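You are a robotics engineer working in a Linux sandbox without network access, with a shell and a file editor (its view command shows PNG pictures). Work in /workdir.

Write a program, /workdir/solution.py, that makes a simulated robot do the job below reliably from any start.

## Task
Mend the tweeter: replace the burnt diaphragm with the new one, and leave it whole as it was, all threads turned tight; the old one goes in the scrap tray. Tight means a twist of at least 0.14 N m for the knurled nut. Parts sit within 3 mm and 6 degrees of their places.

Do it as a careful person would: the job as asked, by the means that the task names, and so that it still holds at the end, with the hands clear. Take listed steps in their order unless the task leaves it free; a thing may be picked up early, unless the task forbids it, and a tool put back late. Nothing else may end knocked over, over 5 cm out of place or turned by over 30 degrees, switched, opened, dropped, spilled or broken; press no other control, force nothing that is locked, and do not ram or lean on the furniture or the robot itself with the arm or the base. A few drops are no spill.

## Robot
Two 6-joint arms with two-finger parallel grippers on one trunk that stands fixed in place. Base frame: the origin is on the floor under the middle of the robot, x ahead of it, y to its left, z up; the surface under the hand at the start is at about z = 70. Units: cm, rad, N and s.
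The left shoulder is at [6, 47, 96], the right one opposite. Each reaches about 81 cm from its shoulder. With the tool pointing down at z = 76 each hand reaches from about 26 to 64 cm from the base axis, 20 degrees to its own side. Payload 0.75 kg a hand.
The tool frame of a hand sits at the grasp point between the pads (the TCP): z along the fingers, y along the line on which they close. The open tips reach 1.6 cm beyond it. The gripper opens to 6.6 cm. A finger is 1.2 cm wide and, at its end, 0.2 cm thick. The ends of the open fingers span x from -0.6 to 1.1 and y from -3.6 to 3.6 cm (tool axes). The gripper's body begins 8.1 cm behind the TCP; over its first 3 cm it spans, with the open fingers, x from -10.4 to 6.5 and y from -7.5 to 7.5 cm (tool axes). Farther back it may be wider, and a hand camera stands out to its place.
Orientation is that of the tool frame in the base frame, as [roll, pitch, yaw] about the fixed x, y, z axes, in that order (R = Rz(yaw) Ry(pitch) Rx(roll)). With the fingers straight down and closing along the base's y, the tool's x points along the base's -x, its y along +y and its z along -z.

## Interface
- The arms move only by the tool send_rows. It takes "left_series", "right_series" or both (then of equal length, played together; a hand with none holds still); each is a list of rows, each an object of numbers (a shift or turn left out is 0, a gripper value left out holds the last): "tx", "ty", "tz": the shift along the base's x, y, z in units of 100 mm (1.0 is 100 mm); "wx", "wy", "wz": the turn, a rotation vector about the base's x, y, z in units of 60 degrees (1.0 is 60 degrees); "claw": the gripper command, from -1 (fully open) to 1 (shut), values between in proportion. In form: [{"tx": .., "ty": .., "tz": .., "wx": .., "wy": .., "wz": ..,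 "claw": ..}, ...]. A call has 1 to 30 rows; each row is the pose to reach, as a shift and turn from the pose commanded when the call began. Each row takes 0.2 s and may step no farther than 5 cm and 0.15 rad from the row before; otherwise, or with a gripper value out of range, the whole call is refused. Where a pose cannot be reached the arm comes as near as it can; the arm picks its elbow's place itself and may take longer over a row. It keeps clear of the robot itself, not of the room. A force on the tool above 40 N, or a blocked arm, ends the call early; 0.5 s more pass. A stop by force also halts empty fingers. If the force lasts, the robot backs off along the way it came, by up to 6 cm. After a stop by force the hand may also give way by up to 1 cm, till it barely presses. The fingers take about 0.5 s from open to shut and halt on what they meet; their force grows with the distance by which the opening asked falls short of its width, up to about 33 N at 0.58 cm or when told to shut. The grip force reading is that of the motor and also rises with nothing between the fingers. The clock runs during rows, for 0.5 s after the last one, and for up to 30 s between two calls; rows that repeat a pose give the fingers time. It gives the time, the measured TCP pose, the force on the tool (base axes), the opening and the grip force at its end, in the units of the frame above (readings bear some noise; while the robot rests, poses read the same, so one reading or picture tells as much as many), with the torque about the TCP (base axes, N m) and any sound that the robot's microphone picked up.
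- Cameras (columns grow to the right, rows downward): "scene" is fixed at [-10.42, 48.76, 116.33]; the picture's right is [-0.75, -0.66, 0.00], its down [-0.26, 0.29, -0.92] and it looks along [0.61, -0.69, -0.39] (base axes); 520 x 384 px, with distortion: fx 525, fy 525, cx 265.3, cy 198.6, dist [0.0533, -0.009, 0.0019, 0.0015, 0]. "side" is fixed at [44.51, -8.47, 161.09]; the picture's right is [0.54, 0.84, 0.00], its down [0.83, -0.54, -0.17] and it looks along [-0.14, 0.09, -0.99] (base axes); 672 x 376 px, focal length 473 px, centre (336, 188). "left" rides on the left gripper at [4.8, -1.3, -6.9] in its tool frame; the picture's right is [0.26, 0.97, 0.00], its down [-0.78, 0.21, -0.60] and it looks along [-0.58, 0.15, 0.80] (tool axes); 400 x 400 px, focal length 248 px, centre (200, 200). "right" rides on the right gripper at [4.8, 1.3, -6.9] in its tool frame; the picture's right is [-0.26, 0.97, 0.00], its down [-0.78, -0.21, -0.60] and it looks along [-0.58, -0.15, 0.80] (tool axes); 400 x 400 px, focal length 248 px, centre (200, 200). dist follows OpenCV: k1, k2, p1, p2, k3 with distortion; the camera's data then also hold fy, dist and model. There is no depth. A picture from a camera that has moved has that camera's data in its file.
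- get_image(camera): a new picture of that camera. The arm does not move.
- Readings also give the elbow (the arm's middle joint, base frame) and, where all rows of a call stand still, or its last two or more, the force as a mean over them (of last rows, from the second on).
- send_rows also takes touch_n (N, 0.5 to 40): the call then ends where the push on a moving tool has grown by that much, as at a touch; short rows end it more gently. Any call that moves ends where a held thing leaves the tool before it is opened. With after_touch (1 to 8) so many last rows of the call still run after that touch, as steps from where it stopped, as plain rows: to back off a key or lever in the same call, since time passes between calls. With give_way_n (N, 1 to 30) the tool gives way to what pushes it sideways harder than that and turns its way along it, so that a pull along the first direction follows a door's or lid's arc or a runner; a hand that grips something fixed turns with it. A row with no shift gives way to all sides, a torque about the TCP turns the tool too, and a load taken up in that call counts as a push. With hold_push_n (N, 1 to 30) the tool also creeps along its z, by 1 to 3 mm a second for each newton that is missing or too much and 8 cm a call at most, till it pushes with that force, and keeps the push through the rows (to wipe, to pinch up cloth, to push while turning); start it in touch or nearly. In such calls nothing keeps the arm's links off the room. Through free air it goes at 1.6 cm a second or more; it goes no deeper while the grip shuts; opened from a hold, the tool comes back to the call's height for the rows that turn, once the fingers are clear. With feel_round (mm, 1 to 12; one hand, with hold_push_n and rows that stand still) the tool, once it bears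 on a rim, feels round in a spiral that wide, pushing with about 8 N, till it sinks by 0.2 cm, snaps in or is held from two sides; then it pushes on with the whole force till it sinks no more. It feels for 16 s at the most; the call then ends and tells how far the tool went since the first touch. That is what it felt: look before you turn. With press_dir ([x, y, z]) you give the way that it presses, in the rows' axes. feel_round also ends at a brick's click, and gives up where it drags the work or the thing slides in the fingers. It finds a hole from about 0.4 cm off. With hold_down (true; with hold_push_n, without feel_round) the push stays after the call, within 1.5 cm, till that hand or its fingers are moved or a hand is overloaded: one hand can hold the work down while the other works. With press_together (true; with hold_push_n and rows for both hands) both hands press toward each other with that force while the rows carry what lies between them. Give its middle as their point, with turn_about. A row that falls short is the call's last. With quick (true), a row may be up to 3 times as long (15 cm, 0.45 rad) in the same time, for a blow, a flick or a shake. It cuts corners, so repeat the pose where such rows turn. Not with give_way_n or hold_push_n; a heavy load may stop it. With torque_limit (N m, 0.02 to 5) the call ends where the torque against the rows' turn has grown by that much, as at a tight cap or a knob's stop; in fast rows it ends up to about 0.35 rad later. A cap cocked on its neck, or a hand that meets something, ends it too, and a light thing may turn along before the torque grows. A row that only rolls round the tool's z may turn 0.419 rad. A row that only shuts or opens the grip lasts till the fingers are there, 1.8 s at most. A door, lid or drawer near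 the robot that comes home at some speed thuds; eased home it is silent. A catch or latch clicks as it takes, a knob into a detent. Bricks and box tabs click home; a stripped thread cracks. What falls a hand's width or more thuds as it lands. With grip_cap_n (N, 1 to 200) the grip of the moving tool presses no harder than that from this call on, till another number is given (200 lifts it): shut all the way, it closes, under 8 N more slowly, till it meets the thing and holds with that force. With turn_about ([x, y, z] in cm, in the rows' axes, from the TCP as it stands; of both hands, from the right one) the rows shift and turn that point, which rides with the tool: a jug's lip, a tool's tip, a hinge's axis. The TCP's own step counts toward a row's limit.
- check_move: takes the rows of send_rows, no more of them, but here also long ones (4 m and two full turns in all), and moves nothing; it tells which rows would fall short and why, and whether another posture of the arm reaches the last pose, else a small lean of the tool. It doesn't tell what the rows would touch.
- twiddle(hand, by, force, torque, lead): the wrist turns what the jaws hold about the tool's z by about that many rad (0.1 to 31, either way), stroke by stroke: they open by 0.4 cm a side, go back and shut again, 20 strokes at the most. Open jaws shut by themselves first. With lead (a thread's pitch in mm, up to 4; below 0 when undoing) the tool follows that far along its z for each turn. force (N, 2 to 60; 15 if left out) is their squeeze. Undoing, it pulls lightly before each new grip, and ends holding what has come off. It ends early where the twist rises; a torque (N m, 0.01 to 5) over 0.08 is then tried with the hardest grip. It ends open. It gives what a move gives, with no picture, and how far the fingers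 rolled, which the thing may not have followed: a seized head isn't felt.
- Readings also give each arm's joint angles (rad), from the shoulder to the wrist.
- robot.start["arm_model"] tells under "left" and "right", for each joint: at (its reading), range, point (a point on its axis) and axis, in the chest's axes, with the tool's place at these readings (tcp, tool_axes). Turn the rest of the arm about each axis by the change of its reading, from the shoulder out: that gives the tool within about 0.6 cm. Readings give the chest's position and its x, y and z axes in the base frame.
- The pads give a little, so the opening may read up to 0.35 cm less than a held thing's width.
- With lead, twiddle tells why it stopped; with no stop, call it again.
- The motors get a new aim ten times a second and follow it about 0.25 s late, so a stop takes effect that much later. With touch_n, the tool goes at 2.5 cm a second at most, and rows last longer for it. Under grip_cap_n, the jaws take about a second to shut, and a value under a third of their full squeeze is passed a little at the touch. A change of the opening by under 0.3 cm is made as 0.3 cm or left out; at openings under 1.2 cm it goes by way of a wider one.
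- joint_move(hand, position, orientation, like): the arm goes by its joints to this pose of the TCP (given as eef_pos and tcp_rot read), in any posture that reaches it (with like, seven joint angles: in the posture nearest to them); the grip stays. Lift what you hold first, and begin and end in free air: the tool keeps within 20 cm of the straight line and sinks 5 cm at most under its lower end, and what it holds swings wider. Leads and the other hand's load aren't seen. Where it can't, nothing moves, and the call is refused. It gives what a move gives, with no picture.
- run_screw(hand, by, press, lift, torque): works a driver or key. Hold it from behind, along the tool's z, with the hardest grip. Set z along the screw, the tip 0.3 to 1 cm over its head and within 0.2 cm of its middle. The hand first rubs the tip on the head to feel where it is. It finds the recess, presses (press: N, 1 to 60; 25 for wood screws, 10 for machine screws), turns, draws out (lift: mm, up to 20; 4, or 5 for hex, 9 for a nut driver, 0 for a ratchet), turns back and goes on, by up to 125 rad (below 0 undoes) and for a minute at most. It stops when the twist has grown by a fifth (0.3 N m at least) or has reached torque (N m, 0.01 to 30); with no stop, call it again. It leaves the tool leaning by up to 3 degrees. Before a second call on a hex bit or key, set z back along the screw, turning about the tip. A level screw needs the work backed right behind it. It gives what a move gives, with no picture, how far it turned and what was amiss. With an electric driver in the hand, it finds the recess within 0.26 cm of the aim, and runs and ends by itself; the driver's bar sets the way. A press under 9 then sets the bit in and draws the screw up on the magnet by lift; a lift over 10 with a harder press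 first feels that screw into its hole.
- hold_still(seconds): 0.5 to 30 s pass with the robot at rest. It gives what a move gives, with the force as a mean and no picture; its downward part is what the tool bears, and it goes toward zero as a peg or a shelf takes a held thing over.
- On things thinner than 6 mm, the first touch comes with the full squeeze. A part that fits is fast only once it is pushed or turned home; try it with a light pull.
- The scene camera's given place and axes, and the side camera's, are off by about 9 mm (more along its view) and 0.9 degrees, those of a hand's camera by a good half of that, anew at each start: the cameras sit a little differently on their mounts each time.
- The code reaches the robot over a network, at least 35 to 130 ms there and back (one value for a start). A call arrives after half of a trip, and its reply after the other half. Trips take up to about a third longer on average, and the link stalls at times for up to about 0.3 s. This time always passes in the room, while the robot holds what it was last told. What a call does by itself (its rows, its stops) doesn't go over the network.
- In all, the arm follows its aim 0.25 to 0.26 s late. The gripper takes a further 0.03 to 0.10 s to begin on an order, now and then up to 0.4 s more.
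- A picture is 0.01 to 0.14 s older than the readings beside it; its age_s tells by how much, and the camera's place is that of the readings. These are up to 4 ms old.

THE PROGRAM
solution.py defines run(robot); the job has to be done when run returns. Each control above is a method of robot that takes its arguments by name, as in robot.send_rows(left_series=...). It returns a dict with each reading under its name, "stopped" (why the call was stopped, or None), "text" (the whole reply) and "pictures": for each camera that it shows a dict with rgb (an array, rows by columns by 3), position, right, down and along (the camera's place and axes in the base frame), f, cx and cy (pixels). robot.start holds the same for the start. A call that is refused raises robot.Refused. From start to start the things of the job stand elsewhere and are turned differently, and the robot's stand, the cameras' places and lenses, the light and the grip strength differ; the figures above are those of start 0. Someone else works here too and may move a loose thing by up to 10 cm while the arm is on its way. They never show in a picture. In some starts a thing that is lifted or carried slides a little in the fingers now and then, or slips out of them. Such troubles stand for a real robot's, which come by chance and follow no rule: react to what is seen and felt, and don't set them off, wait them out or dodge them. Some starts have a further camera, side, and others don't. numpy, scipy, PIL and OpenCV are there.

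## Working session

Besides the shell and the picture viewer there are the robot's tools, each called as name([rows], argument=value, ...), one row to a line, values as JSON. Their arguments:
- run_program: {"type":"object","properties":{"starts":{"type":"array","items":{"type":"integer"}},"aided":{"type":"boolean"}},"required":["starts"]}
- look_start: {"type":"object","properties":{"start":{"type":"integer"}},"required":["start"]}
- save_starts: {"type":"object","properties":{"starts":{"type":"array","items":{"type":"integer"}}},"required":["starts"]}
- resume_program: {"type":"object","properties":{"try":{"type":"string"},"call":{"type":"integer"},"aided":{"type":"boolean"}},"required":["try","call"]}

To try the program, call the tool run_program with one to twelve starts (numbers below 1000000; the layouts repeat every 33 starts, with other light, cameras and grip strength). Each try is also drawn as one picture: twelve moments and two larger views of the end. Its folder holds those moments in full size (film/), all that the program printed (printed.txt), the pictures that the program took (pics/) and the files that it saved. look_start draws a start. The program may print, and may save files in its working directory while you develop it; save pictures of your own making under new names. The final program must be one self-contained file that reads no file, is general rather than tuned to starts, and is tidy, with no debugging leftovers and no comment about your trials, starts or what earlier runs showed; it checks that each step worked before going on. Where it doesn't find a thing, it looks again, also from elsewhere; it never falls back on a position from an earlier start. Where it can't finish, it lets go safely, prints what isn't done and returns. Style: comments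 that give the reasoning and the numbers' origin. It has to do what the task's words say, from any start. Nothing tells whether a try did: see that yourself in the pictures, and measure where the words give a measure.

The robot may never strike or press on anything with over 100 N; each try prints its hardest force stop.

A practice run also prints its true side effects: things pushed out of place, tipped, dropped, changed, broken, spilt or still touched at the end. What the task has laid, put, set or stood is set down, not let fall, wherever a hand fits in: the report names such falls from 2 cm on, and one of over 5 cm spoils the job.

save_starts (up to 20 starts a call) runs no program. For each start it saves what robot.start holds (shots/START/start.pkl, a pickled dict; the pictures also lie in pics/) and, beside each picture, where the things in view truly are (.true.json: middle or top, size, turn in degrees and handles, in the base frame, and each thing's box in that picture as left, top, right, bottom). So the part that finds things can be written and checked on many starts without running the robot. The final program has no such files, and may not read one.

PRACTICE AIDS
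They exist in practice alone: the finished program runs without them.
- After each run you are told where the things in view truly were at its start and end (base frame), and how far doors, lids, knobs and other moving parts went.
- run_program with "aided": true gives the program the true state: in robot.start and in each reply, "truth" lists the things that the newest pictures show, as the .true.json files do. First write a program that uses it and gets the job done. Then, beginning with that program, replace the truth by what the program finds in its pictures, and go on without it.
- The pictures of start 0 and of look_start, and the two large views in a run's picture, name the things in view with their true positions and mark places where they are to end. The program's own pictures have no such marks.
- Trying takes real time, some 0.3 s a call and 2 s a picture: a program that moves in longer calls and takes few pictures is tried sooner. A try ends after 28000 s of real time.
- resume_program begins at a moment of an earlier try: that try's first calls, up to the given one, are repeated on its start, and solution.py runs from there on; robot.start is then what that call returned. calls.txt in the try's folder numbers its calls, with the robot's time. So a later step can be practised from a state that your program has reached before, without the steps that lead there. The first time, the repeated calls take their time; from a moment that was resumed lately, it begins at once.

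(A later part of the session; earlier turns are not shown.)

```bash
cd /workdir && cat src/dev.py && cat x3.py src/x3.py 2>/dev/null; cat build.sh; cat tight.py; ls runs | tail -30
```

```text
# ---- development wrapper
import pickle, time, os, base64, copy, traceback
np.set_printoptions(precision=2,suppress=True,linewidth=200)
DEV=dict(pics=[],calls=[],n=0,truth={},checkpoints={})
import builtins
LOG=open('log.txt','w') if __name__!='__main__' else None
def print(*a):
    builtins.print(*a,file=LOG,flush=True)
    if not str(a[0]).startswith((' ','#','=','fingers')): builtins.print(*a)
class Proxy:
    def __init__(s,r): s.r=r; s.start=r.start; s.note(r.start)
    def note(s,o):
        seen={}
        for t in o.get('truth') or []:
            if 'centre' in t: seen.setdefault(t['name'],[]).append(t)
        DEV['truth'].update(seen); DEV['time']=o.get('time') or DEV.get('time'); DEV['fresh']=set(seen)
    def __getattr__(s,name):
        f=getattr(s.r,name)
        def g(**k):
            o=f(**k); DEV['n']+=1; s.note(o)
            if name!='get_image':
                if o.get('stopped'): print(f'   #{DEV["n"]} t={o["time"]} STOPPED',o['stopped'][:150])
                snd=[l for l in o['text'].split('\n') if 'sound' in l.lower() or 'hear' in l.lower() or 'microph' in l.lower()]
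                if snd: print(f'   #{DEV["n"]} t={o["time"]} SOUND',snd)
            return o
        return g
def true_pose(thing,near=None):
    T=DEV['truth']; n={'cover':'black back cover'}.get(thing.name,'knurled nut' if 'nut' in thing.name else thing.name)
    if n not in T or 'driver magnet' not in T: return None
    m=T['driver magnet'][0]; M=flat(*m['centre'][:2],71.2,np.radians(m['yaw']+90))
    c=[(inv(M)@flat(*t['centre'][:2],t['centre'][2]-t['size'][2]/2,np.radians(t['yaw']+90)),t['tilt']) for t in T[n]]
    return min(c,key=lambda x:np.linalg.norm((x[0]-near)[:3,3])) if near is not None else c[0]
def fmt(T): return f"{T[:3,3]} y{np.degrees(yaw_of(T)):.1f} t{np.degrees(tilt_of(T)):.1f}"
def versus(thing,T):
    t=true_pose(thing,T)
    return '' if t is None else f" true {t[0][:3,3]} y{np.degrees(yaw_of(t[0])):.0f} t{t[1]}"
def rd(A):
    r=A.reply; s=A.side
    return f"tool {A.tool()[:3,3]} w{A.width} g{r[s+'_grip_force']} F{r[s+'_wrist_force']} M{r[s+'_wrist_torque']} lag{np.round(1000*(A.aim-A.q)).astype(int)}"
def near_nut(A):
    t=true_pose(DEV['job'].room.nuts[0],A.tool())
    return '' if t is None else f"nut {t[0][:3,3]} y{np.degrees(yaw_of(t[0])):.0f} t{t[1]}"+('' if 'knurled nut' in DEV['fresh'] else ' stale')
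def hd(): return f"#{DEV['n']} t={DEV['time']}"
def patch(cls,name):
    def deco(f):
        old=getattr(cls,name,None); setattr(cls,name,lambda s,*a,**k:f(old,s,*a,**k))
    return deco
@patch(Arm,'picture')
def _(old,s):
    p=old(s); p.fits=[]; p.id=len(DEV['pics'])
    DEV['pics'].append(dict(rgb=p.rgb,side=s.side,q=s.q.copy(),state=s.state.copy(),cov=s.covariance.copy(),width=s.width,camera=p.camera.copy(),mount=s.mount(),fits=p.fits,t=s.reply['time'],call=DEV['n'],truth=copy.deepcopy(DEV['truth']),
        things=[(t.name,t.place,None if t.pose is None else t.pose.copy()) for t in DEV['job'].room.things],f=p.f,centre=p.centre))
    return p
@patch(Picture,'fit')
def _(old,s,model,prior,cov,hidden=None,*a,**k):
    f=old(s,model,prior,cov,hidden,*a,**k)
    if hasattr(s,'fits'): s.fits.append(dict(name=getattr(model,'__name__','?'),T=f.pose,prior=prior,cov=cov,share=f.share,count=f.count,px=s.trace(model,f.pose,hidden)[0].astype(np.float32)))
    return f
@patch(Arm,'play')
def _(old,s,aims,claw=None,**k):
    r=old(s,aims,claw,**k)
    DEV['calls'].append(dict(side=s.side,t=s.reply['time'],q=s.q.copy(),aim=s.aim.copy(),tool=s.tool(),width=s.width,n=len(aims),learned=s.learned.copy(),call=DEV['n']))
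    return r
@patch(Arm,'roll')
def _(old,s,*a,**k):
    r=old(s,*a,**k); print(f'   {hd()} roll {s.rolled():.3f}',rd(s),near_nut(s)); return r
@patch(Arm,'reset_command')
def _(old,s,*a,**k):
    b=s.tool(); r=old(s,*a,**k); print(f'   {hd()} reset moved {(s.tool()-b)[:3,3]}',rd(s)); return r
@patch(Arm,'sink')
def _(old,s,*a,**k):
    r=old(s,*a,**k); print(f'   {hd()} sink {a[0]:.2f}',rd(s)); return r
@patch(Arm,'move')
def _(old,s,*a,**k):
    r=old(s,*a,**k)
    if not k.get('free',True): print(f'   {hd()} push to {a[-1][:3,3]}',rd(s))
    return r
@patch(Arm,'rest')
def _(old,s,w=None,**k):
    r=old(s,w,**k)
    if w==0: print(f'   {hd()} shut',rd(s))
    return r
@patch(Arm,'see_magnet')
def _(old,s,picture,solids):
    c=s.camera(); f=old(s,picture,solids)
    if f is None:
        if picture.fits: print(f'   {hd()} pic {picture.id} {s.side[0]} magnet not seen',[(round(x["share"],2),x['count']) for x in picture.fits if x['name']=='magnet_edges'])
    else:
        d=picture.camera@inv(c); DEV['pics'][picture.id]['camera']=picture.camera.copy()
        print(f'   {hd()} pic {picture.id} {s.side[0]} magnet {f.share:.2f}/{f.count} innov mm',np.round(10*(apply(d,s.tool()[:3,3])-s.tool()[:3,3]),1),'deg',np.round(np.degrees(turn_vector(d[:3,:3])),1))
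    return f
@patch(Arm,'settle')
def _(old,s,goal,point=(0,0,TIP),*a,**k):
    n=DEV['n']; r=old(s,goal,point,*a,**k); point=np.array(point,float); m=s.miss(s.within_reach(goal,apply(goal,point)),point,k.get('landing'))
    if DEV['n']>n: print(f'   {hd()} settle {r} calls {DEV["n"]-n} miss mm',np.round(10*m[3:],1),'deg',np.round(np.degrees(m[:3]),1))
    return r
@patch(Job,'measure')
def _(old,s,arm,picture,thing,expected,*a,**k):
    n=len(picture.fits); T=old(s,arm,picture,thing,expected,*a,**k)
    print(f'   {hd()} pic {picture.id} {thing.name} ({thing.place})',' '.join(f"{x['share']:.2f}/{x['count']}" for x in picture.fits[n:]),'NOT SEEN at '+fmt(expected) if T is None else fmt(T)+f' d{(T-expected)[:3,3]}',versus(thing,expected))
    return T
@patch(Room,'plan')
def _(old,s,arms,thing,place):
    r=old(s,arms,thing,place); print(f' {hd()} PLAN {thing.name} {place}: {r[0].side} grasp yaw {np.degrees(yaw_of(thing.pose@thing.kind.grasps[r[1]])):.0f} lean {180-np.degrees(tilt_of(thing.kind.grasps[r[1]])):.0f} -> {fmt(r[2])} {r[3]}'); return r
def checkpoint(job,k):
    rb=job.arms[0].robot
    for a in job.arms: a.robot=None; a.reply={x:y for x,y in a.reply.items() if x!='pictures'}
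    def plain(o): return {x:y for x,y in o.__dict__.items() if x not in('chain','kind','arm')}
    DEV['checkpoints'][k]=copy.deepcopy(dict(k=k,n=DEV['n'],truth=DEV['truth'],arms=[plain(a) for a in job.arms],things=[plain(t) for t in job.room.things],working=job.working and job.arms.index(job.working),
        extra={x:y for x,y in job.__dict__.items() if x not in('robot','arms','room','working')},start={x:y for x,y in rb.start.items() if x!='pictures'}))
    for a in job.arms: a.robot=rb
    print(f'=== checkpoint {k} at call {DEV["n"]} t={DEV["time"]}')
def restore(robot):
    c=pickle.loads(base64.b64decode(RESUME)); robot.start=c['start']; job=Job(robot); DEV['n']=c['n']; DEV['truth']={**c['truth'],**DEV['truth']}
    for a,d in zip(job.arms,c['arms']): a.__dict__.update(d); a.robot=robot
    for t,d in zip(job.room.things,c['things']): t.__dict__.update(d)
    job.__dict__.update(c['extra']); job.working=None if c['working'] is None else job.arms[c['working']]
    return job,c['k']
def run(robot):
    robot=Proxy(robot)
    try:
        if RESUME: job,first=restore(robot); DEV['job']=job
        else: job=DEV['job']=Job(robot); job.survey(); first=0
        for k,(thing,place) in list(enumerate(job.steps()))[first:LAST]:
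            checkpoint(job,k); job.bring(thing,place)
        checkpoint(job,LAST); job.take_turn(None); print('done',DEV['time'])
    except Exception: print(traceback.format_exc()[-700:])
    finally: DEV.pop('job',0); pickle.dump(DEV,open('dev.pkl','wb'))
#!/bin/sh
# ./build.sh final | ./build.sh harness.py [LAST [RUN CHECKPOINT]]
cd /workdir
cat src/[a-g]_*.py > solution.py
if [ "$1" != final ]; then
cat src/dev.py $1 >> solution.py
python3 - "$@" <<'P'
import sys,glob,pickle,base64
a=sys.argv[1:]; r=''
if len(a)>2:
    c=pickle.load(open(glob.glob(f'runs/{a[2]}*/dev.pkl')[0],'rb'))['checkpoints'][int(a[3])]; r=base64.b64encode(pickle.dumps(c)).decode(); print('resume at call',c['n'])
open('solution.py','a').write(f'LAST={a[1] if len(a)>1 else 8}\nRESUME={r!r}\n')
P
fi
python3 -c "exec(open('solution.py').read())"
import sys,re,glob
for r in sys.argv[1:]:
    f=glob.glob(f'runs/{r}*/log.txt') or glob.glob(f'runs/{r}*/printed.txt')
    L=open(f[0]).read().split('\n'); print('==',r); on=False; out=[]
    for l in L:
        if 'STOPPED' in l or 'checkpoint' in l:
            if out: print('  ',' '.join(out))
            out=[]; on='STOPPED' in l
            if on: print(l[:60])
        m=re.search(r'roll (\S+) tool \[(.*?)\] w(\S+) g(\S+) .*M\[.*, (\S+)\] lag.*?(?:y(\S+) t|$)',l)
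        if on and m and len(out)<22: out.append(f"({float(m[1]):.2f} {'open' if float(m[3])>2.5 else m[5]} {m[6]})" if out else f"[g{m[4]} {m[2]}] ({float(m[1]):.2f} {m[5]} {m[6]})")
010_start0
010_start4
011_start0
011_start2
011_start4
012_start4
013_start0
013_start2
013_start4
014_start1
014_start11
014_start21
014_start3
014_start31
014_start7
015_start5
015_start6
015_start8
016_start1
016_start10
016_start11
016_start12
016_start21
016_start3
016_start31
016_start5
016_start6
016_start7
016_start8
016_start9
```

```bash
cd /workdir && python3 tight.py 016_start7 016_start8 016_start21 016_start9 016_start31 014_start21 014_start7 014_start31 015_start8 2>&1 | cut -c1-600
```

```text
== 016_start7
   #255 t=424.8 STOPPED stopped in row 9 (right hand): the t
   [g33.4  0.1  -3.13  7.86] (-1.36 0.05 -80) (-1.35 open -80) (-1.36 -0.02 -80) (-1.28 0.07 -83) (-1.21 0.07 -86) (-1.13 0.06 -89) (-1.05 0.09 -93) (-0.97 0.12 -95) (-0.89 0.14 -99) (-0.81 0.13 -103) (-0.73 0.12 -106) (-0.64 0.09 -110) (-0.57 0.15 -112) (-0.49 0.1 -114) (-0.40 0.07 -116) (-0.33 0.15 -116) (-0.24 0.11 -119) (-0.17 0.17 -121) (-0.09 0.12 -125) (-0.09 open -123) (-0.09 0.09 -122) (-0.02 0.12 -125)
   #360 t=570.2 STOPPED stopped in row 8 (right hand): the t
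   [g32.3 0.2  2.86 7.69] (-1.68 0.03 -56) (-1.68 open -56) (-1.68 0.01 -56) (-1.61 0.13 -60) (-1.54 0.26 -64) (-1.46 0.23 -68) (-1.38 0.26 -70) (-1.30 0.28 -72)
== 016_start8
   #317 t=508.4 STOPPED stopped in row 7 (right hand): the t
   [g32.7  0.01 -3.01  7.81] (-1.74 0.02 -60) (-1.73 open -61) (-1.73 0.03 -61) (-1.67 0.04 -64) (-1.58 0.04 -68) (-1.51 0.09 -71) (-1.43 0.1 -75) (-1.35 0.08 -79) (-1.27 0.14 -81) (-1.19 0.05 -83) (-1.11 0.15 -85) (-1.02 0.07 -87) (-0.95 0.07 -88) (-0.87 0.05 -90) (-0.79 0.12 -93) (-0.71 0.16 -97) (-0.63 0.13 -100) (-0.56 0.18 -103) (-0.47 0.15 -107) (-0.47 open -106) (-0.47 0.15 -107) (-0.41 0.17 -109)
   #385 t=579.3 STOPPED stopped in row 3 (right hand): the t
   [g32.9 -0.19 -3.08  7.39] (-2.80 0.05 -107) (-2.80 open -105) (-2.80 -0.06 -106) (-2.73 0.14 -108) (-2.65 0.12 -111) (-2.57 0.11 -114) (-2.49 0.19 -115) (-2.41 0.06 -116) (-2.33 0.1 -117) (-2.25 0.19 -119) (-2.17 0.08 -121) (-2.10 0.12 -122) (-2.01 0.06 -123) (-1.93 0.09 -125) (-1.85 0.12 -125) (-1.77 0.18 -126) (-1.69 0.18 -127) (-1.62 0.19 -130) (-1.54 0.18 -132) (-1.54 open -129) (-1.54 0.05 -129) (-1.47 0.06 -130)
   #474 t=716.0 STOPPED stopped in row 6 (left hand): the to
   [g32.9 -0.07  3.13  7.58] (-1.88 -0.03 -52) (-1.88 open -52) (-1.88 0.01 -52) (-1.81 0.07 -55) (-1.73 0.09 -59) (-1.65 0.1 -62) (-1.57 0.19 -66) (-1.50 0.12 -68) (-1.42 0.2 -71) (-1.34 0.2 -74) (-1.26 0.26 -76) (-1.19 0.25 -79) (-1.10 0.28 -81)
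== 016_start21
   #228 t=401.0 STOPPED stopped in row 6 (right hand): the t
   [g32.7  0.06 -3.06  7.99] (-2.09 -0.01 -44) (-2.10 open -44) (-2.10 0.0 -44) (-2.02 0.01 -48) (-1.94 0.08 -52) (-1.86 0.05 -55) (-1.79 0.05 -59) (-1.71 0.09 -63) (-1.63 0.05 -67) (-1.54 0.13 -70) (-1.47 0.13 -73) (-1.38 0.07 -75) (-1.31 0.11 -77) (-1.23 0.05 -80) (-1.15 0.08 -81) (-1.07 0.08 -83) (-0.99 0.11 -85) (-0.91 0.14 -89) (-0.83 0.2 -92) (-0.83 open -92) (-0.83 0.02 -92) (-0.76 0.11 -94)
   #297 t=472.0 STOPPED stopped in row 3 (right hand): the t
   [g32.7  0.   -3.    7.73] (-2.78 0.05 -90) (-2.78 open -86) (-2.78 -0.01 -86) (-2.71 0.09 -88) (-2.63 0.0 -89) (-2.55 0.0 -91) (-2.47 0.11 -91) (-2.39 0.22 -94) (-2.31 0.21 -96) (-2.23 0.18 -99) (-2.16 0.22 -102) (-2.08 0.2 -104) (-1.99 0.09 -107) (-1.91 0.12 -107) (-1.83 0.16 -108) (-1.75 0.14 -107) (-1.67 0.06 -103) (-1.59 0.15 -102)
   #317 t=492.1 STOPPED stopped in row 2 (right hand): the h
   [g25.6  1.15 -3.89  8.05] (-1.51 0.01 -104) (-1.51 open -105) (-1.50 -0.09 -105) (-1.44 0.13 -106) (-1.36 0.11 -108) (-1.28 0.17 -111) (-1.20 0.15 -115) (-1.13 0.3 -118) (-1.05 0.31 -121)
   #386 t=611.4 STOPPED stopped in row 6 (left hand): the to
   [g32.5 -0.03  3.06  7.96] (-1.82 -0.03 -54) (-1.82 open -54) (-1.82 -0.03 -54) (-1.75 0.03 -57) (-1.68 0.09 -61) (-1.59 0.08 -66) (-1.52 0.17 -69) (-1.45 0.21 -73) (-1.37 0.22 -76) (-1.29 0.25 -79) (-1.22 0.32 -81)
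== 016_start9
   #284 t=483.8 STOPPED stopped in row 5 (right hand): the t
   [g32.8  0.01 -2.97  7.99] (-2.21 -0.01 -35) (-2.21 open -35) (-2.22 0.02 -35) (-2.15 0.19 -38) (-2.07 0.23 -42) (-2.00 0.28 -46)
   #383 t=630.4 STOPPED stopped in row 7 (left hand): the to
   [g33.4 -0.03  3.04  7.71] (-1.81 0.05 -69) (-1.81 open -69) (-1.81 -0.01 -69) (-1.75 0.32 -71) (-1.67 0.24 -73)
== 016_start31
   #281 t=475.8 STOPPED stopped in row 4 (right hand): the t
   [g33.2 -0.12 -2.99  7.65] (-2.31 0.02 -32) (-2.31 open -32) (-2.31 0.0 -32) (-2.25 0.22 -35) (-2.17 0.24 -39) (-2.09 0.24 -41) (-2.01 0.25 -40) (-1.93 0.25 -40) (-1.85 0.23 -41) (-1.77 0.31 -42)
   #371 t=609.1 STOPPED stopped in row 7 (left hand): the to
   [g32.6 -0.04  3.13  7.81] (-1.86 0.08 -51) (-1.86 open -51) (-1.86 0.01 -51) (-1.80 0.13 -55) (-1.72 0.2 -57) (-1.64 0.24 -59) (-1.56 0.19 -62) (-1.48 0.32 -65) (-1.41 0.3 -67)
== 014_start21
== 014_start7
== 014_start31
== 015_start8
```

```bash
cd /workdir && ls runs/016_start21 runs/016_start21/film | head -40; grep -n "roll\|STOPPED\|checkpoint\|SOUND\|reset\|push to\|settle" runs/016_start21/log.txt | sed -n '/checkpoint 6/,/checkpoint 7/p' | cut -c1-230 | head -90
```

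```text
runs/016_start21:
calls.txt
dev.pkl
film
film.png
log.txt
pics
printed.txt
solution.py

runs/016_start21/film:
00_0s.png
01_25s.png
02_58s.png
03_87s.png
04_119s.png
05_149s.png
06_200s.png
07_247s.png
08_313s.png
09_394s.png
10_514s.png
11_628s.png
157:=== checkpoint 6 at call 185 t=318.0
162:   #191 t=324.9 push to [-8.4  -5.49  3.22] tool [-8.41 -5.5   3.08] w2.08 g33.2 F[4.1, 5.2, -4.9] M[0.11, -0.12, 0.01] lag[  0 -47   0  -1   6  -1]
167:   #195 t=329.2 settle True calls 1 miss mm [-0.8 -0.7  0.1] deg [0.1 0.1 0. ]
170:   #197 t=330.3 settle True calls 1 miss mm [-0.   0.3  0. ] deg [ 0.5 -0.4  0. ]
177:   #202 t=335.0 push to [ 0.02 -2.93  7.72] tool [ 0.05 -2.95  7.95] w2.08 g33.3 F[6.0, 8.1, -1.2] M[-0.2, 0.18, 0.08] lag[  0 -48   5  -1 -10   4]
180:   #204 t=337.5 roll 2.834 tool [-0.04 -3.09  7.95] w2.08 g33.2 F[-1.3, -1.1, -6.5] M[-0.02, -0.24, -0.01] lag[  0 -42  -7   1  -3  16] nut [ 0. -3.  6.] y153 t0
181:   #206 t=342.2 roll -2.839 tool [-0.04 -3.03  7.98] w3.38 g0.0 F[3.8, 4.2, -0.9] M[-0.15, 0.11, 0.02] lag[ -1 -30  -2   0  -2 -11] nut [ 0. -3.  6.] y153 t0
182:   #207 t=343.2 roll -2.850 tool [-0.05 -3.02  7.99] w2.06 g33.0 F[1.4, 1.9, -0.8] M[-0.06, 0.06, -0.01] lag[ -1 -30  -2   0  -2   0] nut [ 0. -3.  6.] y153 t0
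183:   #208 t=344.2 push to [-0.05 -3.02  7.79] tool [-0.04 -3.01  7.97] w2.06 g32.9 F[-2.0, -1.7, 7.7] M[-0.25, 0.1, 0.03] lag[-1 -4 -7  0 -2 -1]
184:   #209 t=348.1 roll 2.835 tool [-0.   -3.03  7.85] w2.06 g32.7 F[1.0, 1.7, 7.8] M[-0.31, 0.02, 0.08] lag[ -1 -10   0   3  -7  15] nut [ 0. -3.  6.] y-173 t0
185:   #211 t=352.9 roll -2.836 tool [-0.01 -3.01  7.91] w3.36 g0.1 F[0.8, 1.2, 0.3] M[-0.06, 0.05, 0.01] lag[ -1 -27  -8   0   3 -14] nut [ 0. -3.  6.] y-173 t0
186:   #212 t=353.8 roll -2.846 tool [-0.   -3.01  7.91] w2.06 g32.6 F[1.2, 1.4, 0.3] M[-0.09, 0.07, -0.01] lag[ -1 -28  -7   0   2  -4] nut [ 0. -3.  6.] y-173 t0
187:   #213 t=357.4 roll 2.843 tool [-0.03 -3.04  7.88] w2.04 g32.5 F[-2.1, -2.6, -1.1] M[0.09, -0.05, -0.02] lag[ -2 -28  -8   4   2   7] nut [ 0.  -3.   5.9] y-140 t0
188:   #214 t=361.2 roll -2.836 tool [ 0.01 -2.94  8.  ] w3.34 g0.0 F[-2.2, -3.3, -1.3] M[0.2, -0.11, -0.03] lag[ -1 -27  -4  -1   0 -14] nut [ 0.  -3.   5.9] y-140 t0
189:   #215 t=362.1 roll -2.844 tool [ 0.06 -2.97  8.  ] w2.06 g32.6 F[1.4, 2.3, 1.0] M[-0.12, 0.23, 0.0] lag[ -1 -27  -5   2   1  -6] nut [ 0.  -3.   5.9] y-139 t0
190:   #216 t=365.7 roll 2.837 tool [ 0.01 -2.95  7.97] w2.06 g33.5 F[0.2, 0.6, -0.6] M[-0.09, 0.06, 0.01] lag[ -2 -28  -4   3   0  13] nut [ 0.  -3.   5.8] y-103 t0
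191:   #217 t=369.5 roll -2.831 tool [-0.01 -2.96  7.97] w3.36 g0.0 F[-0.3, 1.0, -0.8] M[-0.06, 0.05, -0.04] lag[ -2 -27  -5   3   0 -19] nut [ 0.  -3.   5.8] y-102 t0
192:   #218 t=370.4 roll -2.846 tool [ 0.03 -2.99  7.97] w2.08 g33.2 F[1.4, 1.5, -1.2] M[-0.2, 0.05, -0.03] lag[ -1 -28  -4   1  -1  -4] nut [ 0.  -3.   5.8] y-102 t0
193:   #219 t=374.0 roll 2.835 tool [-0.01 -3.01  7.94] w2.08 g33.1 F[-0.1, 0.4, -0.2] M[-0.11, 0.05, 0.04] lag[ -1 -28  -5   1   0  15] nut [ 0.  -3.   5.7] y-67 t0
194:   #220 t=377.8 roll -2.835 tool [ 0.01 -2.98  8.05] w3.38 g0.0 F[1.2, 0.7, -0.6] M[-0.1, 0.12, -0.03] lag[ -1 -26  -4   1  -3 -15] nut [ 0.  -3.   5.7] y-67 t0
195:   #221 t=378.7 roll -2.849 tool [ 0.04 -2.98  8.05] w2.06 g33.6 F[1.6, 1.4, 0.2] M[-0.32, 0.1, -0.02] lag[ -1 -27  -3   2  -3  -1] nut [ 0.  -3.   5.7] y-67 t0
196:   #222 t=382.3 roll 2.834 tool [ 0.   -2.96  8.  ] w2.06 g33.2 F[-0.1, 1.3, 0.5] M[-0.21, 0.13, 0.04] lag[ -3 -28  -2   4  -4  16] nut [ 0.  -3.   5.7] y-34 t0
197:   #223 t=386.2 roll -2.839 tool [-0.   -2.98  7.98] w3.36 g0.0 F[0.4, 0.7, -1.0] M[-0.06, 0.08, 0.0] lag[ -2 -27  -5   2  -1 -11] nut [ 0.  -3.   5.7] y-36 t0
198:   #224 t=387.1 roll -2.848 tool [ 0.03 -3.    7.98] w2.06 g33.0 F[1.5, 0.2, 0.0] M[-0.1, 0.08, -0.07] lag[ -1 -27  -5   1  -1  -2] nut [ 0.  -3.   5.7] y-35 t0
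199:   #225 t=394.5 roll 2.837 tool [-0.   -2.99  7.95] w2.06 g33.1 F[-0.3, -1.2, -0.5] M[-0.07, -0.06, 0.05] lag[ -2 -27  -6   3   1  13] nut [ 0.  -3.   5.6] y-1 t0
200:   #226 t=398.3 roll -2.835 tool [ 0.02 -2.96  8.01] w3.36 g0.0 F[1.5, 1.0, 0.2] M[-0.06, 0.1, -0.05] lag[ -2 -27  -4   2  -1 -15] nut [ 0.  -3.   5.6] y-1 t0
201:   #227 t=399.2 roll -2.848 tool [ 0.04 -3.    8.01] w2.06 g32.8 F[-1.9, -1.2, -0.1] M[0.13, -0.22, -0.06] lag[ -1 -27  -4   1  -2  -2] nut [ 0.  -3.   5.6] y-1 t0
202:   #228 t=401.0 STOPPED stopped in row 6 (right hand): the torque grew by the amount asked; the commanded pose is now the measured one
203:   #229 t=401.8 reset moved [-0. -0. -0.] tool [ 0.06 -3.06  7.99] w2.06 g32.7 F[0.3, 2.3, -1.3] M[-0.06, 0.03, -0.01] lag[ -1 -30  -4   0  -1   3]
204:   #229 t=401.8 roll -2.094 tool [ 0.06 -3.06  7.99] w2.06 g32.7 F[0.3, 2.3, -1.3] M[-0.06, 0.03, -0.01] lag[ -1 -30  -4   0  -1   3] nut [ 0.  -3.   5.6] y-44 t0
205:   #231 t=403.9 roll -2.096 tool [ 0.07 -3.05  8.01] w3.36 g0.0 F[1.0, 1.1, -0.8] M[-0.07, 0.06, -0.02] lag[ -1 -30  -4   1  -1   0] nut [ 0.  -3.   5.6] y-44 t0
206:   #232 t=404.9 roll -2.096 tool [ 0.07 -3.06  8.01] w2.06 g32.9 F[1.5, 1.5, 4.5] M[-0.02, 0.06, 0.0] lag[ -1 -29  -4   1  -1   0] nut [ 0.  -3.   5.6] y-44 t0
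207:   #233 t=405.8 roll -2.020 tool [ 0.06 -3.06  8.02] w2.06 g33.2 F[-3.4, -3.6, 0.7] M[0.2, -0.12, 0.01] lag[ -2 -29  -6   3   0   3] nut [ 0.  -3.   5.6] y-48 t0
208:   #234 t=406.9 roll -1.942 tool [ 0.05 -3.07  8.03] w2.06 g33.1 F[0.1, -0.6, -0.1] M[-0.04, -0.12, 0.08] lag[ -1 -28  -6   0   0   6] nut [ 0.  -3.   5.6] y-52 t0
209:   #235 t=407.8 roll -1.865 tool [ 0.03 -3.08  8.04] w2.06 g33.0 F[-2.4, -4.3, -0.5] M[0.15, -0.06, 0.05] lag[ -1 -29  -5   2  -3   9] nut [ 0.  -3.   5.6] y-55 t0
210:   #236 t=408.9 roll -1.789 tool [ 0.03 -3.08  8.03] w2.06 g32.8 F[3.0, 6.0, -0.3] M[-0.21, 0.07, 0.05] lag[ -2 -29  -5   2  -2  13] nut [ 0.  -3.   5.6] y-59 t0
211:   #237 t=409.9 roll -1.714 tool [-0.   -3.09  8.  ] w2.06 g32.8 F[-1.9, -2.7, -0.3] M[0.12, -0.16, 0.09] lag[ -1 -28  -9  -2   1  18] nut [ 0.  -3.   5.6] y-63 t0
212:   #238 t=410.9 roll -1.628 tool [ 0.   -3.09  7.99] w2.06 g33.4 F[2.1, 3.4, -0.7] M[-0.06, 0.05, 0.05] lag[ -1 -27 -10   1   3  12] nut [ 0.  -3.   5.6] y-67 t0
213:   #239 t=412.0 roll -1.544 tool [-0.02 -3.08  8.  ] w2.04 g33.3 F[-0.3, 0.7, -0.4] M[-0.13, 0.08, 0.13] lag[ -3 -27  -9   3   1   8] nut [ 0.  -3.   5.6] y-70 t0
214:   #240 t=413.0 roll -1.474 tool [-0.02 -3.09  8.  ] w2.04 g32.4 F[-1.5, -0.4, -0.6] M[-0.03, -0.1, 0.13] lag[ -1 -27  -9  -1   1  18] nut [ 0.  -3.   5.6] y-73 t0
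215:   #241 t=414.1 roll -1.384 tool [-0.02 -3.07  8.01] w2.04 g32.8 F[0.0, 1.1, -1.1] M[-0.12, 0.15, 0.07] lag[ -2 -28  -7   0  -1   8] nut [ 0.05 -3.    5.6 ] y-75 t0
216:   #242 t=415.2 roll -1.306 tool [-0.03 -3.07  8.03] w2.06 g33.0 F[-0.9, -0.6, 0.6] M[0.02, -0.01, 0.11] lag[ -2 -28  -7   1  -1  10] nut [ 0.05 -3.    5.6 ] y-77 t0
217:   #243 t=416.2 roll -1.228 tool [-0.02 -3.05  8.04] w2.04 g32.9 F[-2.2, -1.9, -0.1] M[0.05, -0.07, 0.05] lag[ -3 -27  -7   2   0  12] nut [ 0.  -3.   5.6] y-80 t0
218:   #244 t=417.2 roll -1.148 tool [-0.02 -3.03  8.12] w2.04 g33.4 F[0.4, 1.4, 0.0] M[-0.14, 0.24, 0.08] lag[ -2 -27  -5  -2  -3  12] nut [ 0.  -3.   5.6] y-81 t0
219:   #245 t=418.2 roll -1.067 tool [ 0.   -3.03  8.13] w2.06 g33.1 F[-1.5, -1.1, 0.0] M[0.15, -0.17, 0.08] lag[ -2 -27  -5   1  -3  11] nut [ 0.  -3.   5.6] y-83 t0
220:   #246 t=419.3 roll -0.987 tool [-0.03 -3.04  8.15] w2.06 g33.0 F[-0.2, -1.3, 0.2] M[0.04, 0.08, 0.11] lag[ -3 -28  -3   2  -7  11] nut [ 0.05 -3.    5.6 ] y-85 t0
221:   #247 t=420.3 roll -0.909 tool [-0.04 -3.03  8.14] w2.06 g33.1 F[-2.0, -1.3, -0.1] M[-0.19, 0.2, 0.14] lag[ -3 -27  -5   0  -5  13] nut [ 0.05 -3.    5.6 ] y-89 t0
222:   #248 t=421.3 roll -0.829 tool [-0.05 -3.03  8.13] w2.06 g33.0 F[-3.5, -2.6, 0.0] M[-0.1, 0.19, 0.2] lag[ -4 -27  -4   3  -6  13] nut [ 0.05 -3.    5.6 ] y-92 t0
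223:   #250 t=423.4 roll -0.828 tool [ 0.01 -3.05  8.14] w3.36 g0.1 F[2.6, 2.8, -1.4] M[-0.03, 0.1, -0.04] lag[  0 -28  -7   1   4   0] nut [ 0.05 -3.    5.6 ] y-92 t0
224:   #251 t=424.4 settle True calls 1 miss mm [ 0.6 -0.3 -0.7] deg [-0.  -0.2  0.1]
225:   #253 t=426.3 roll -0.833 tool [-0.06 -2.99  7.87] w2.08 g33.2 F[1.5, 2.6, 0.7] M[0.01, 0.1, 0.02] lag[ -1 -29  -5   0  -2   5] nut [ 0.05 -3.    5.6 ] y-92 t0
226:   #254 t=427.3 roll -0.764 tool [-0.07 -2.98  7.87] w2.08 g32.6 F[-2.6, -4.7, -0.5] M[0.06, 0.04, 0.11] lag[ -1 -29  -5   1  -2  16] nut [ 0.05 -3.    5.6 ] y-94 t0
227:   #255 t=428.3 roll -0.688 tool [-0.06 -2.98  7.89] w2.08 g32.7 F[-0.8, -2.6, -0.4] M[0.12, 0.09, 0.11] lag[ -2 -29  -4   2  -3  20] nut [ 0.05 -3.    5.6 ] y-97 t0
228:   #256 t=429.2 roll -0.603 tool [-0.06 -2.96  7.91] w2.08 g33.0 F[-1.2, -2.2, -0.3] M[0.14, 0.06, 0.15] lag[ -2 -29  -4   2  -3  15] nut [ 0.05 -3.    5.6 ] y-100 t0
229:   #257 t=430.2 roll -0.524 tool [-0.06 -2.93  7.91] w2.08 g33.4 F[-1.7, -1.1, -0.6] M[0.1, -0.01, 0.07] lag[ -2 -29  -4   2  -2  16] nut [ 0.05 -3.    5.6 ] y-102 t0
230:   #258 t=431.2 roll -0.441 tool [-0.05 -2.91  7.93] w2.1 g33.3 F[-1.5, -2.0, 0.2] M[0.1, -0.13, 0.12] lag[ -3 -30   0   2  -5  13] nut [ 0.05 -3.    5.6 ] y-104 t0
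231:   #259 t=432.1 roll -0.357 tool [-0.03 -2.89  7.95] w2.08 g33.3 F[-2.3, -4.0, 0.1] M[0.16, 0.06, 0.07] lag[ -3 -30   1   3  -5   9] nut [ 0.05 -3.    5.6 ] y-104 t0
232:   #260 t=433.1 roll -0.279 tool [-0.01 -2.88  7.97] w2.06 g33.2 F[-0.5, 0.7, 0.3] M[-0.03, 0.17, 0.14] lag[ -2 -29   0   3  -4  11] nut [ 0.05 -3.    5.6 ] y-103 t0
233:   #261 t=434.1 roll -0.198 tool [-0.   -2.87  7.98] w2.06 g32.9 F[2.4, 3.4, 2.5] M[0.0, 0.12, 0.1] lag[ -3 -29   0   3  -3  10] nut [ 0.05 -3.    5.6 ] y-103 t0
234:   #262 t=435.0 roll -0.121 tool [ 0.02 -2.87  7.99] w2.04 g32.7 F[2.6, 1.5, 1.8] M[0.12, 0.24, 0.1] lag[ -3 -29   0   4  -2  14] nut [ 0.05 -3.    5.6 ] y-105 t0
235:   #263 t=436.0 roll -0.040 tool [ 0.02 -2.86  8.01] w2.06 g33.1 F[1.3, 0.7, -0.5] M[-0.01, -0.11, 0.1] lag[ -2 -28   0   3  -2  12] nut [ 0.05 -3.    5.6 ] y-106 t0
236:   #264 t=436.9 roll 0.042 tool [ 0.04 -2.89  8.03] w2.04 g32.6 F[1.9, 1.1, 4.2] M[0.09, 0.22, 0.16] lag[ -1 -28  -1   1  -2  10] nut [ 0.05 -3.    5.6 ] y-107 t0
237:   #265 t=437.9 roll 0.119 tool [ 0.06 -2.88  8.05] w2.06 g32.6 F[0.5, 1.2, 0.0] M[-0.02, -0.12, 0.1] lag[ -1 -27  -1   2  -1  13] nut [ 0.05 -3.    5.6 ] y-107 t0
238:   #266 t=438.9 roll 0.197 tool [ 0.07 -2.9   8.05] w2.06 g32.8 F[3.8, 3.8, 2.2] M[-0.16, 0.15, 0.16] lag[ -1 -26  -3   3   1  16] nut [ 0.05 -3.    5.6 ] y-108 t0
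239:   #267 t=439.9 roll 0.275 tool [ 0.07 -2.91  8.06] w2.08 g33.2 F[4.0, 5.4, 0.6] M[-0.11, 0.05, 0.13] lag[ -1 -25  -6   3   4  17] nut [ 0.05 -3.    5.6 ] y-110 t0
240:   #268 t=440.8 roll 0.355 tool [ 0.05 -2.94  8.07] w2.08 g33.2 F[-2.4, -1.3, -0.5] M[0.27, -0.02, 0.15] lag[ -1 -23 -10   4   7  17] nut [ 0.05 -3.    5.6 ] y-112 t0
241:   #269 t=441.9 roll 0.434 tool [ 0.06 -2.94  8.08] w2.08 g32.6 F[1.3, 2.0, -12.3] M[0.1, -0.15, 0.17] lag[  0 -24  -7   1   3  18] nut [ 0.05 -3.    5.6 ] y-114 t0
242:   #271 t=444.0 roll 0.441 tool [ 0.07 -2.92  8.08] w3.38 g0.1 F[0.7, 0.8, -0.2] M[-0.02, 0.01, -0.04] lag[ -2 -31  -2   2  -3  -2] nut [ 0.05 -3.    5.6 ] y-107 t0
243:   #273 t=446.0 settle True calls 2 miss mm [0.  0.3 0.5] deg [ 0.1  0.1 -0.1]
244:   #275 t=447.9 roll 0.437 tool [ 0.   -2.96  7.72] w2.08 g32.9 F[2.7, 3.4, 2.4] M[-0.1, 0.16, 0.01] lag[ -1 -25  -9  -2   7   1] nut [ 0.05 -3.    5.6 ] y-105 t0
245:   #276 t=448.9 roll 0.505 tool [ 0.   -2.97  7.74] w2.08 g33.1 F[3.4, 2.9, 2.4] M[0.03, 0.05, 0.1] lag[ -1 -24 -12  -1  10  14] nut [ 0.05 -3.    5.6 ] y-103 t0
246:   #277 t=449.8 roll 0.582 tool [-0.01 -2.97  7.76] w2.06 g33.0 F[0.7, 2.3, 0.7] M[0.0, 0.04, 0.16] lag[ -1 -24 -11  -2   8  16] nut [ 0.05 -3.    5.6 ] y-103 t0
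247:   #278 t=450.8 roll 0.666 tool [-0.04 -2.97  7.77] w2.04 g33.1 F[2.6, 3.2, -0.5] M[-0.07, -0.05, 0.11] lag[ -2 -23 -11  -1   8  12] nut [ 0.05 -3.    5.6 ] y-105 t0
248:   #279 t=451.8 roll 0.745 tool [-0.05 -2.97  7.79] w2.06 g33.2 F[-1.7, -1.0, 0.7] M[0.06, -0.05, 0.11] lag[ -2 -24 -10  -1   5  14] nut [ 0.05 -3.    5.6 ] y-106 t0
249:   #280 t=452.7 roll 0.826 tool [-0.05 -2.97  7.81] w2.06 g32.7 F[-1.6, -1.7, 0.4] M[0.07, -0.08, 0.1] lag[ -2 -25  -7   0   2  13] nut [ 0.05 -3.    5.6 ] y-106 t0
250:   #281 t=453.7 roll 0.903 tool [-0.06 -2.96  7.84] w2.06 g33.2 F[0.0, 1.8, -1.3] M[0.04, 0.01, 0.08] lag[ -2 -25  -5  -1  -1  15] nut [ 0.05 -3.    5.6 ] y-106 t0
251:   #282 t=454.9 roll 0.985 tool [-0.1  -2.96  7.85] w2.06 g33.4 F[-1.4, 0.7, 3.9] M[-0.13, 0.11, 0.1] lag[ -3 -24  -6  -1  -1  14] nut [ 0.05 -3.    5.6 ] y-108 t0
252:   #283 t=455.8 roll 1.062 tool [-0.15 -2.98  7.84] w2.06 g33.1 F[-3.4, -3.0, 0.3] M[-0.09, 0.07, 0.17] lag[ -3 -22 -11  -2   2  17] nut [ 0.05 -3.    5.6 ] y-110 t0
253:   #284 t=456.8 roll 1.141 tool [-0.19 -2.97  7.86] w2.06 g33.6 F[-6.7, -5.9, 0.5] M[0.15, -0.11, 0.19] lag[ -3 -23  -8  -3  -2  18] nut [ 0.05 -3.    5.6 ] y-112 t0
254:   #285 t=457.8 roll 1.219 tool [-0.22 -2.92  7.81] w2.06 g32.8 F[-1.7, 1.9, -0.6] M[0.17, -0.08, 0.16] lag[ -4 -25  -7  -4  -2  19] nut [ 0.05 -3.    5.6 ] y-115 t0
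255:   #286 t=458.8 roll 1.302 tool [-0.26 -2.9   7.81] w2.08 g33.2 F[-3.5, -2.3, -0.1] M[0.26, -0.05, 0.17] lag[ -4 -23 -10  -5   1  16] nut [ 0.05 -3.    5.6 ] y-117 t0
256:   #287 t=459.8 roll 1.388 tool [-0.32 -2.83  7.84] w2.06 g32.8 F[-4.8, -1.4, -0.3] M[0.09, -0.1, 0.14] lag[ -7 -24  -8  -1   0  10] nut [ 0.05 -3.    5.6 ] y-118 t0
257:   #288 t=460.8 roll 1.464 tool [-0.34 -2.78  7.84] w2.04 g33.5 F[-1.6, -1.2, 0.2] M[-0.07, 0.09, 0.07] lag[ -6 -24  -6  -7  -1  14] nut [-0.05 -3.    5.6 ] y-117 t0
258:   #289 t=461.7 roll 1.542 tool [-0.36 -2.77  7.86] w2.04 g32.9 F[-3.6, -0.6, -1.3] M[-0.02, 0.2, 0.1] lag[ -7 -24  -7  -6  -1  16] nut [-0.05 -3.    5.6 ] y-116 t0
259:   #290 t=462.7 roll 1.628 tool [-0.41 -2.64  7.88] w1.93 g32.8 F[-0.2, 3.6, 1.7] M[-0.03, 0.15, 0.09] lag[ -9 -24  -6  -6   2  10] nut [ 0.  -3.   5.6] y-113 t0
260:   #291 t=463.6 roll 1.715 tool [-0.47 -2.46  7.88] w1.81 g32.2 F[-2.9, 5.5, 3.0] M[0.03, 0.21, 0.04] lag[-12 -25  -4  -7   5   3] nut [ 0.  -3.   5.6] y-109 t0
261:   #293 t=468.0 roll -2.832 tool [-0.37 -2.61  7.93] w3.36 g0.4 F[-2.0, -3.5, -0.8] M[0.06, -0.02, -0.04] lag[  1 -26  -6   4  -3 -18] nut [ 0.  -3.   5.6] y-96 t0
262:   #294 t=468.9 settle True calls 1 miss mm [-0.2 -0.2  0.7] deg [ 0.   0.  -0.2]
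263:   #296 t=470.9 roll -2.845 tool [ 0.06 -3.03  7.71] w2.06 g32.6 F[4.7, 4.8, 2.6] M[-0.07, 0.19, -0.02] lag[  0 -27  -6   1   1  -5] nut [ 0.  -3.   5.6] y-91 t0
264:   #297 t=472.0 STOPPED stopped in row 3 (right hand): the torque grew by the amount asked; the commanded pose is now the measured one
```

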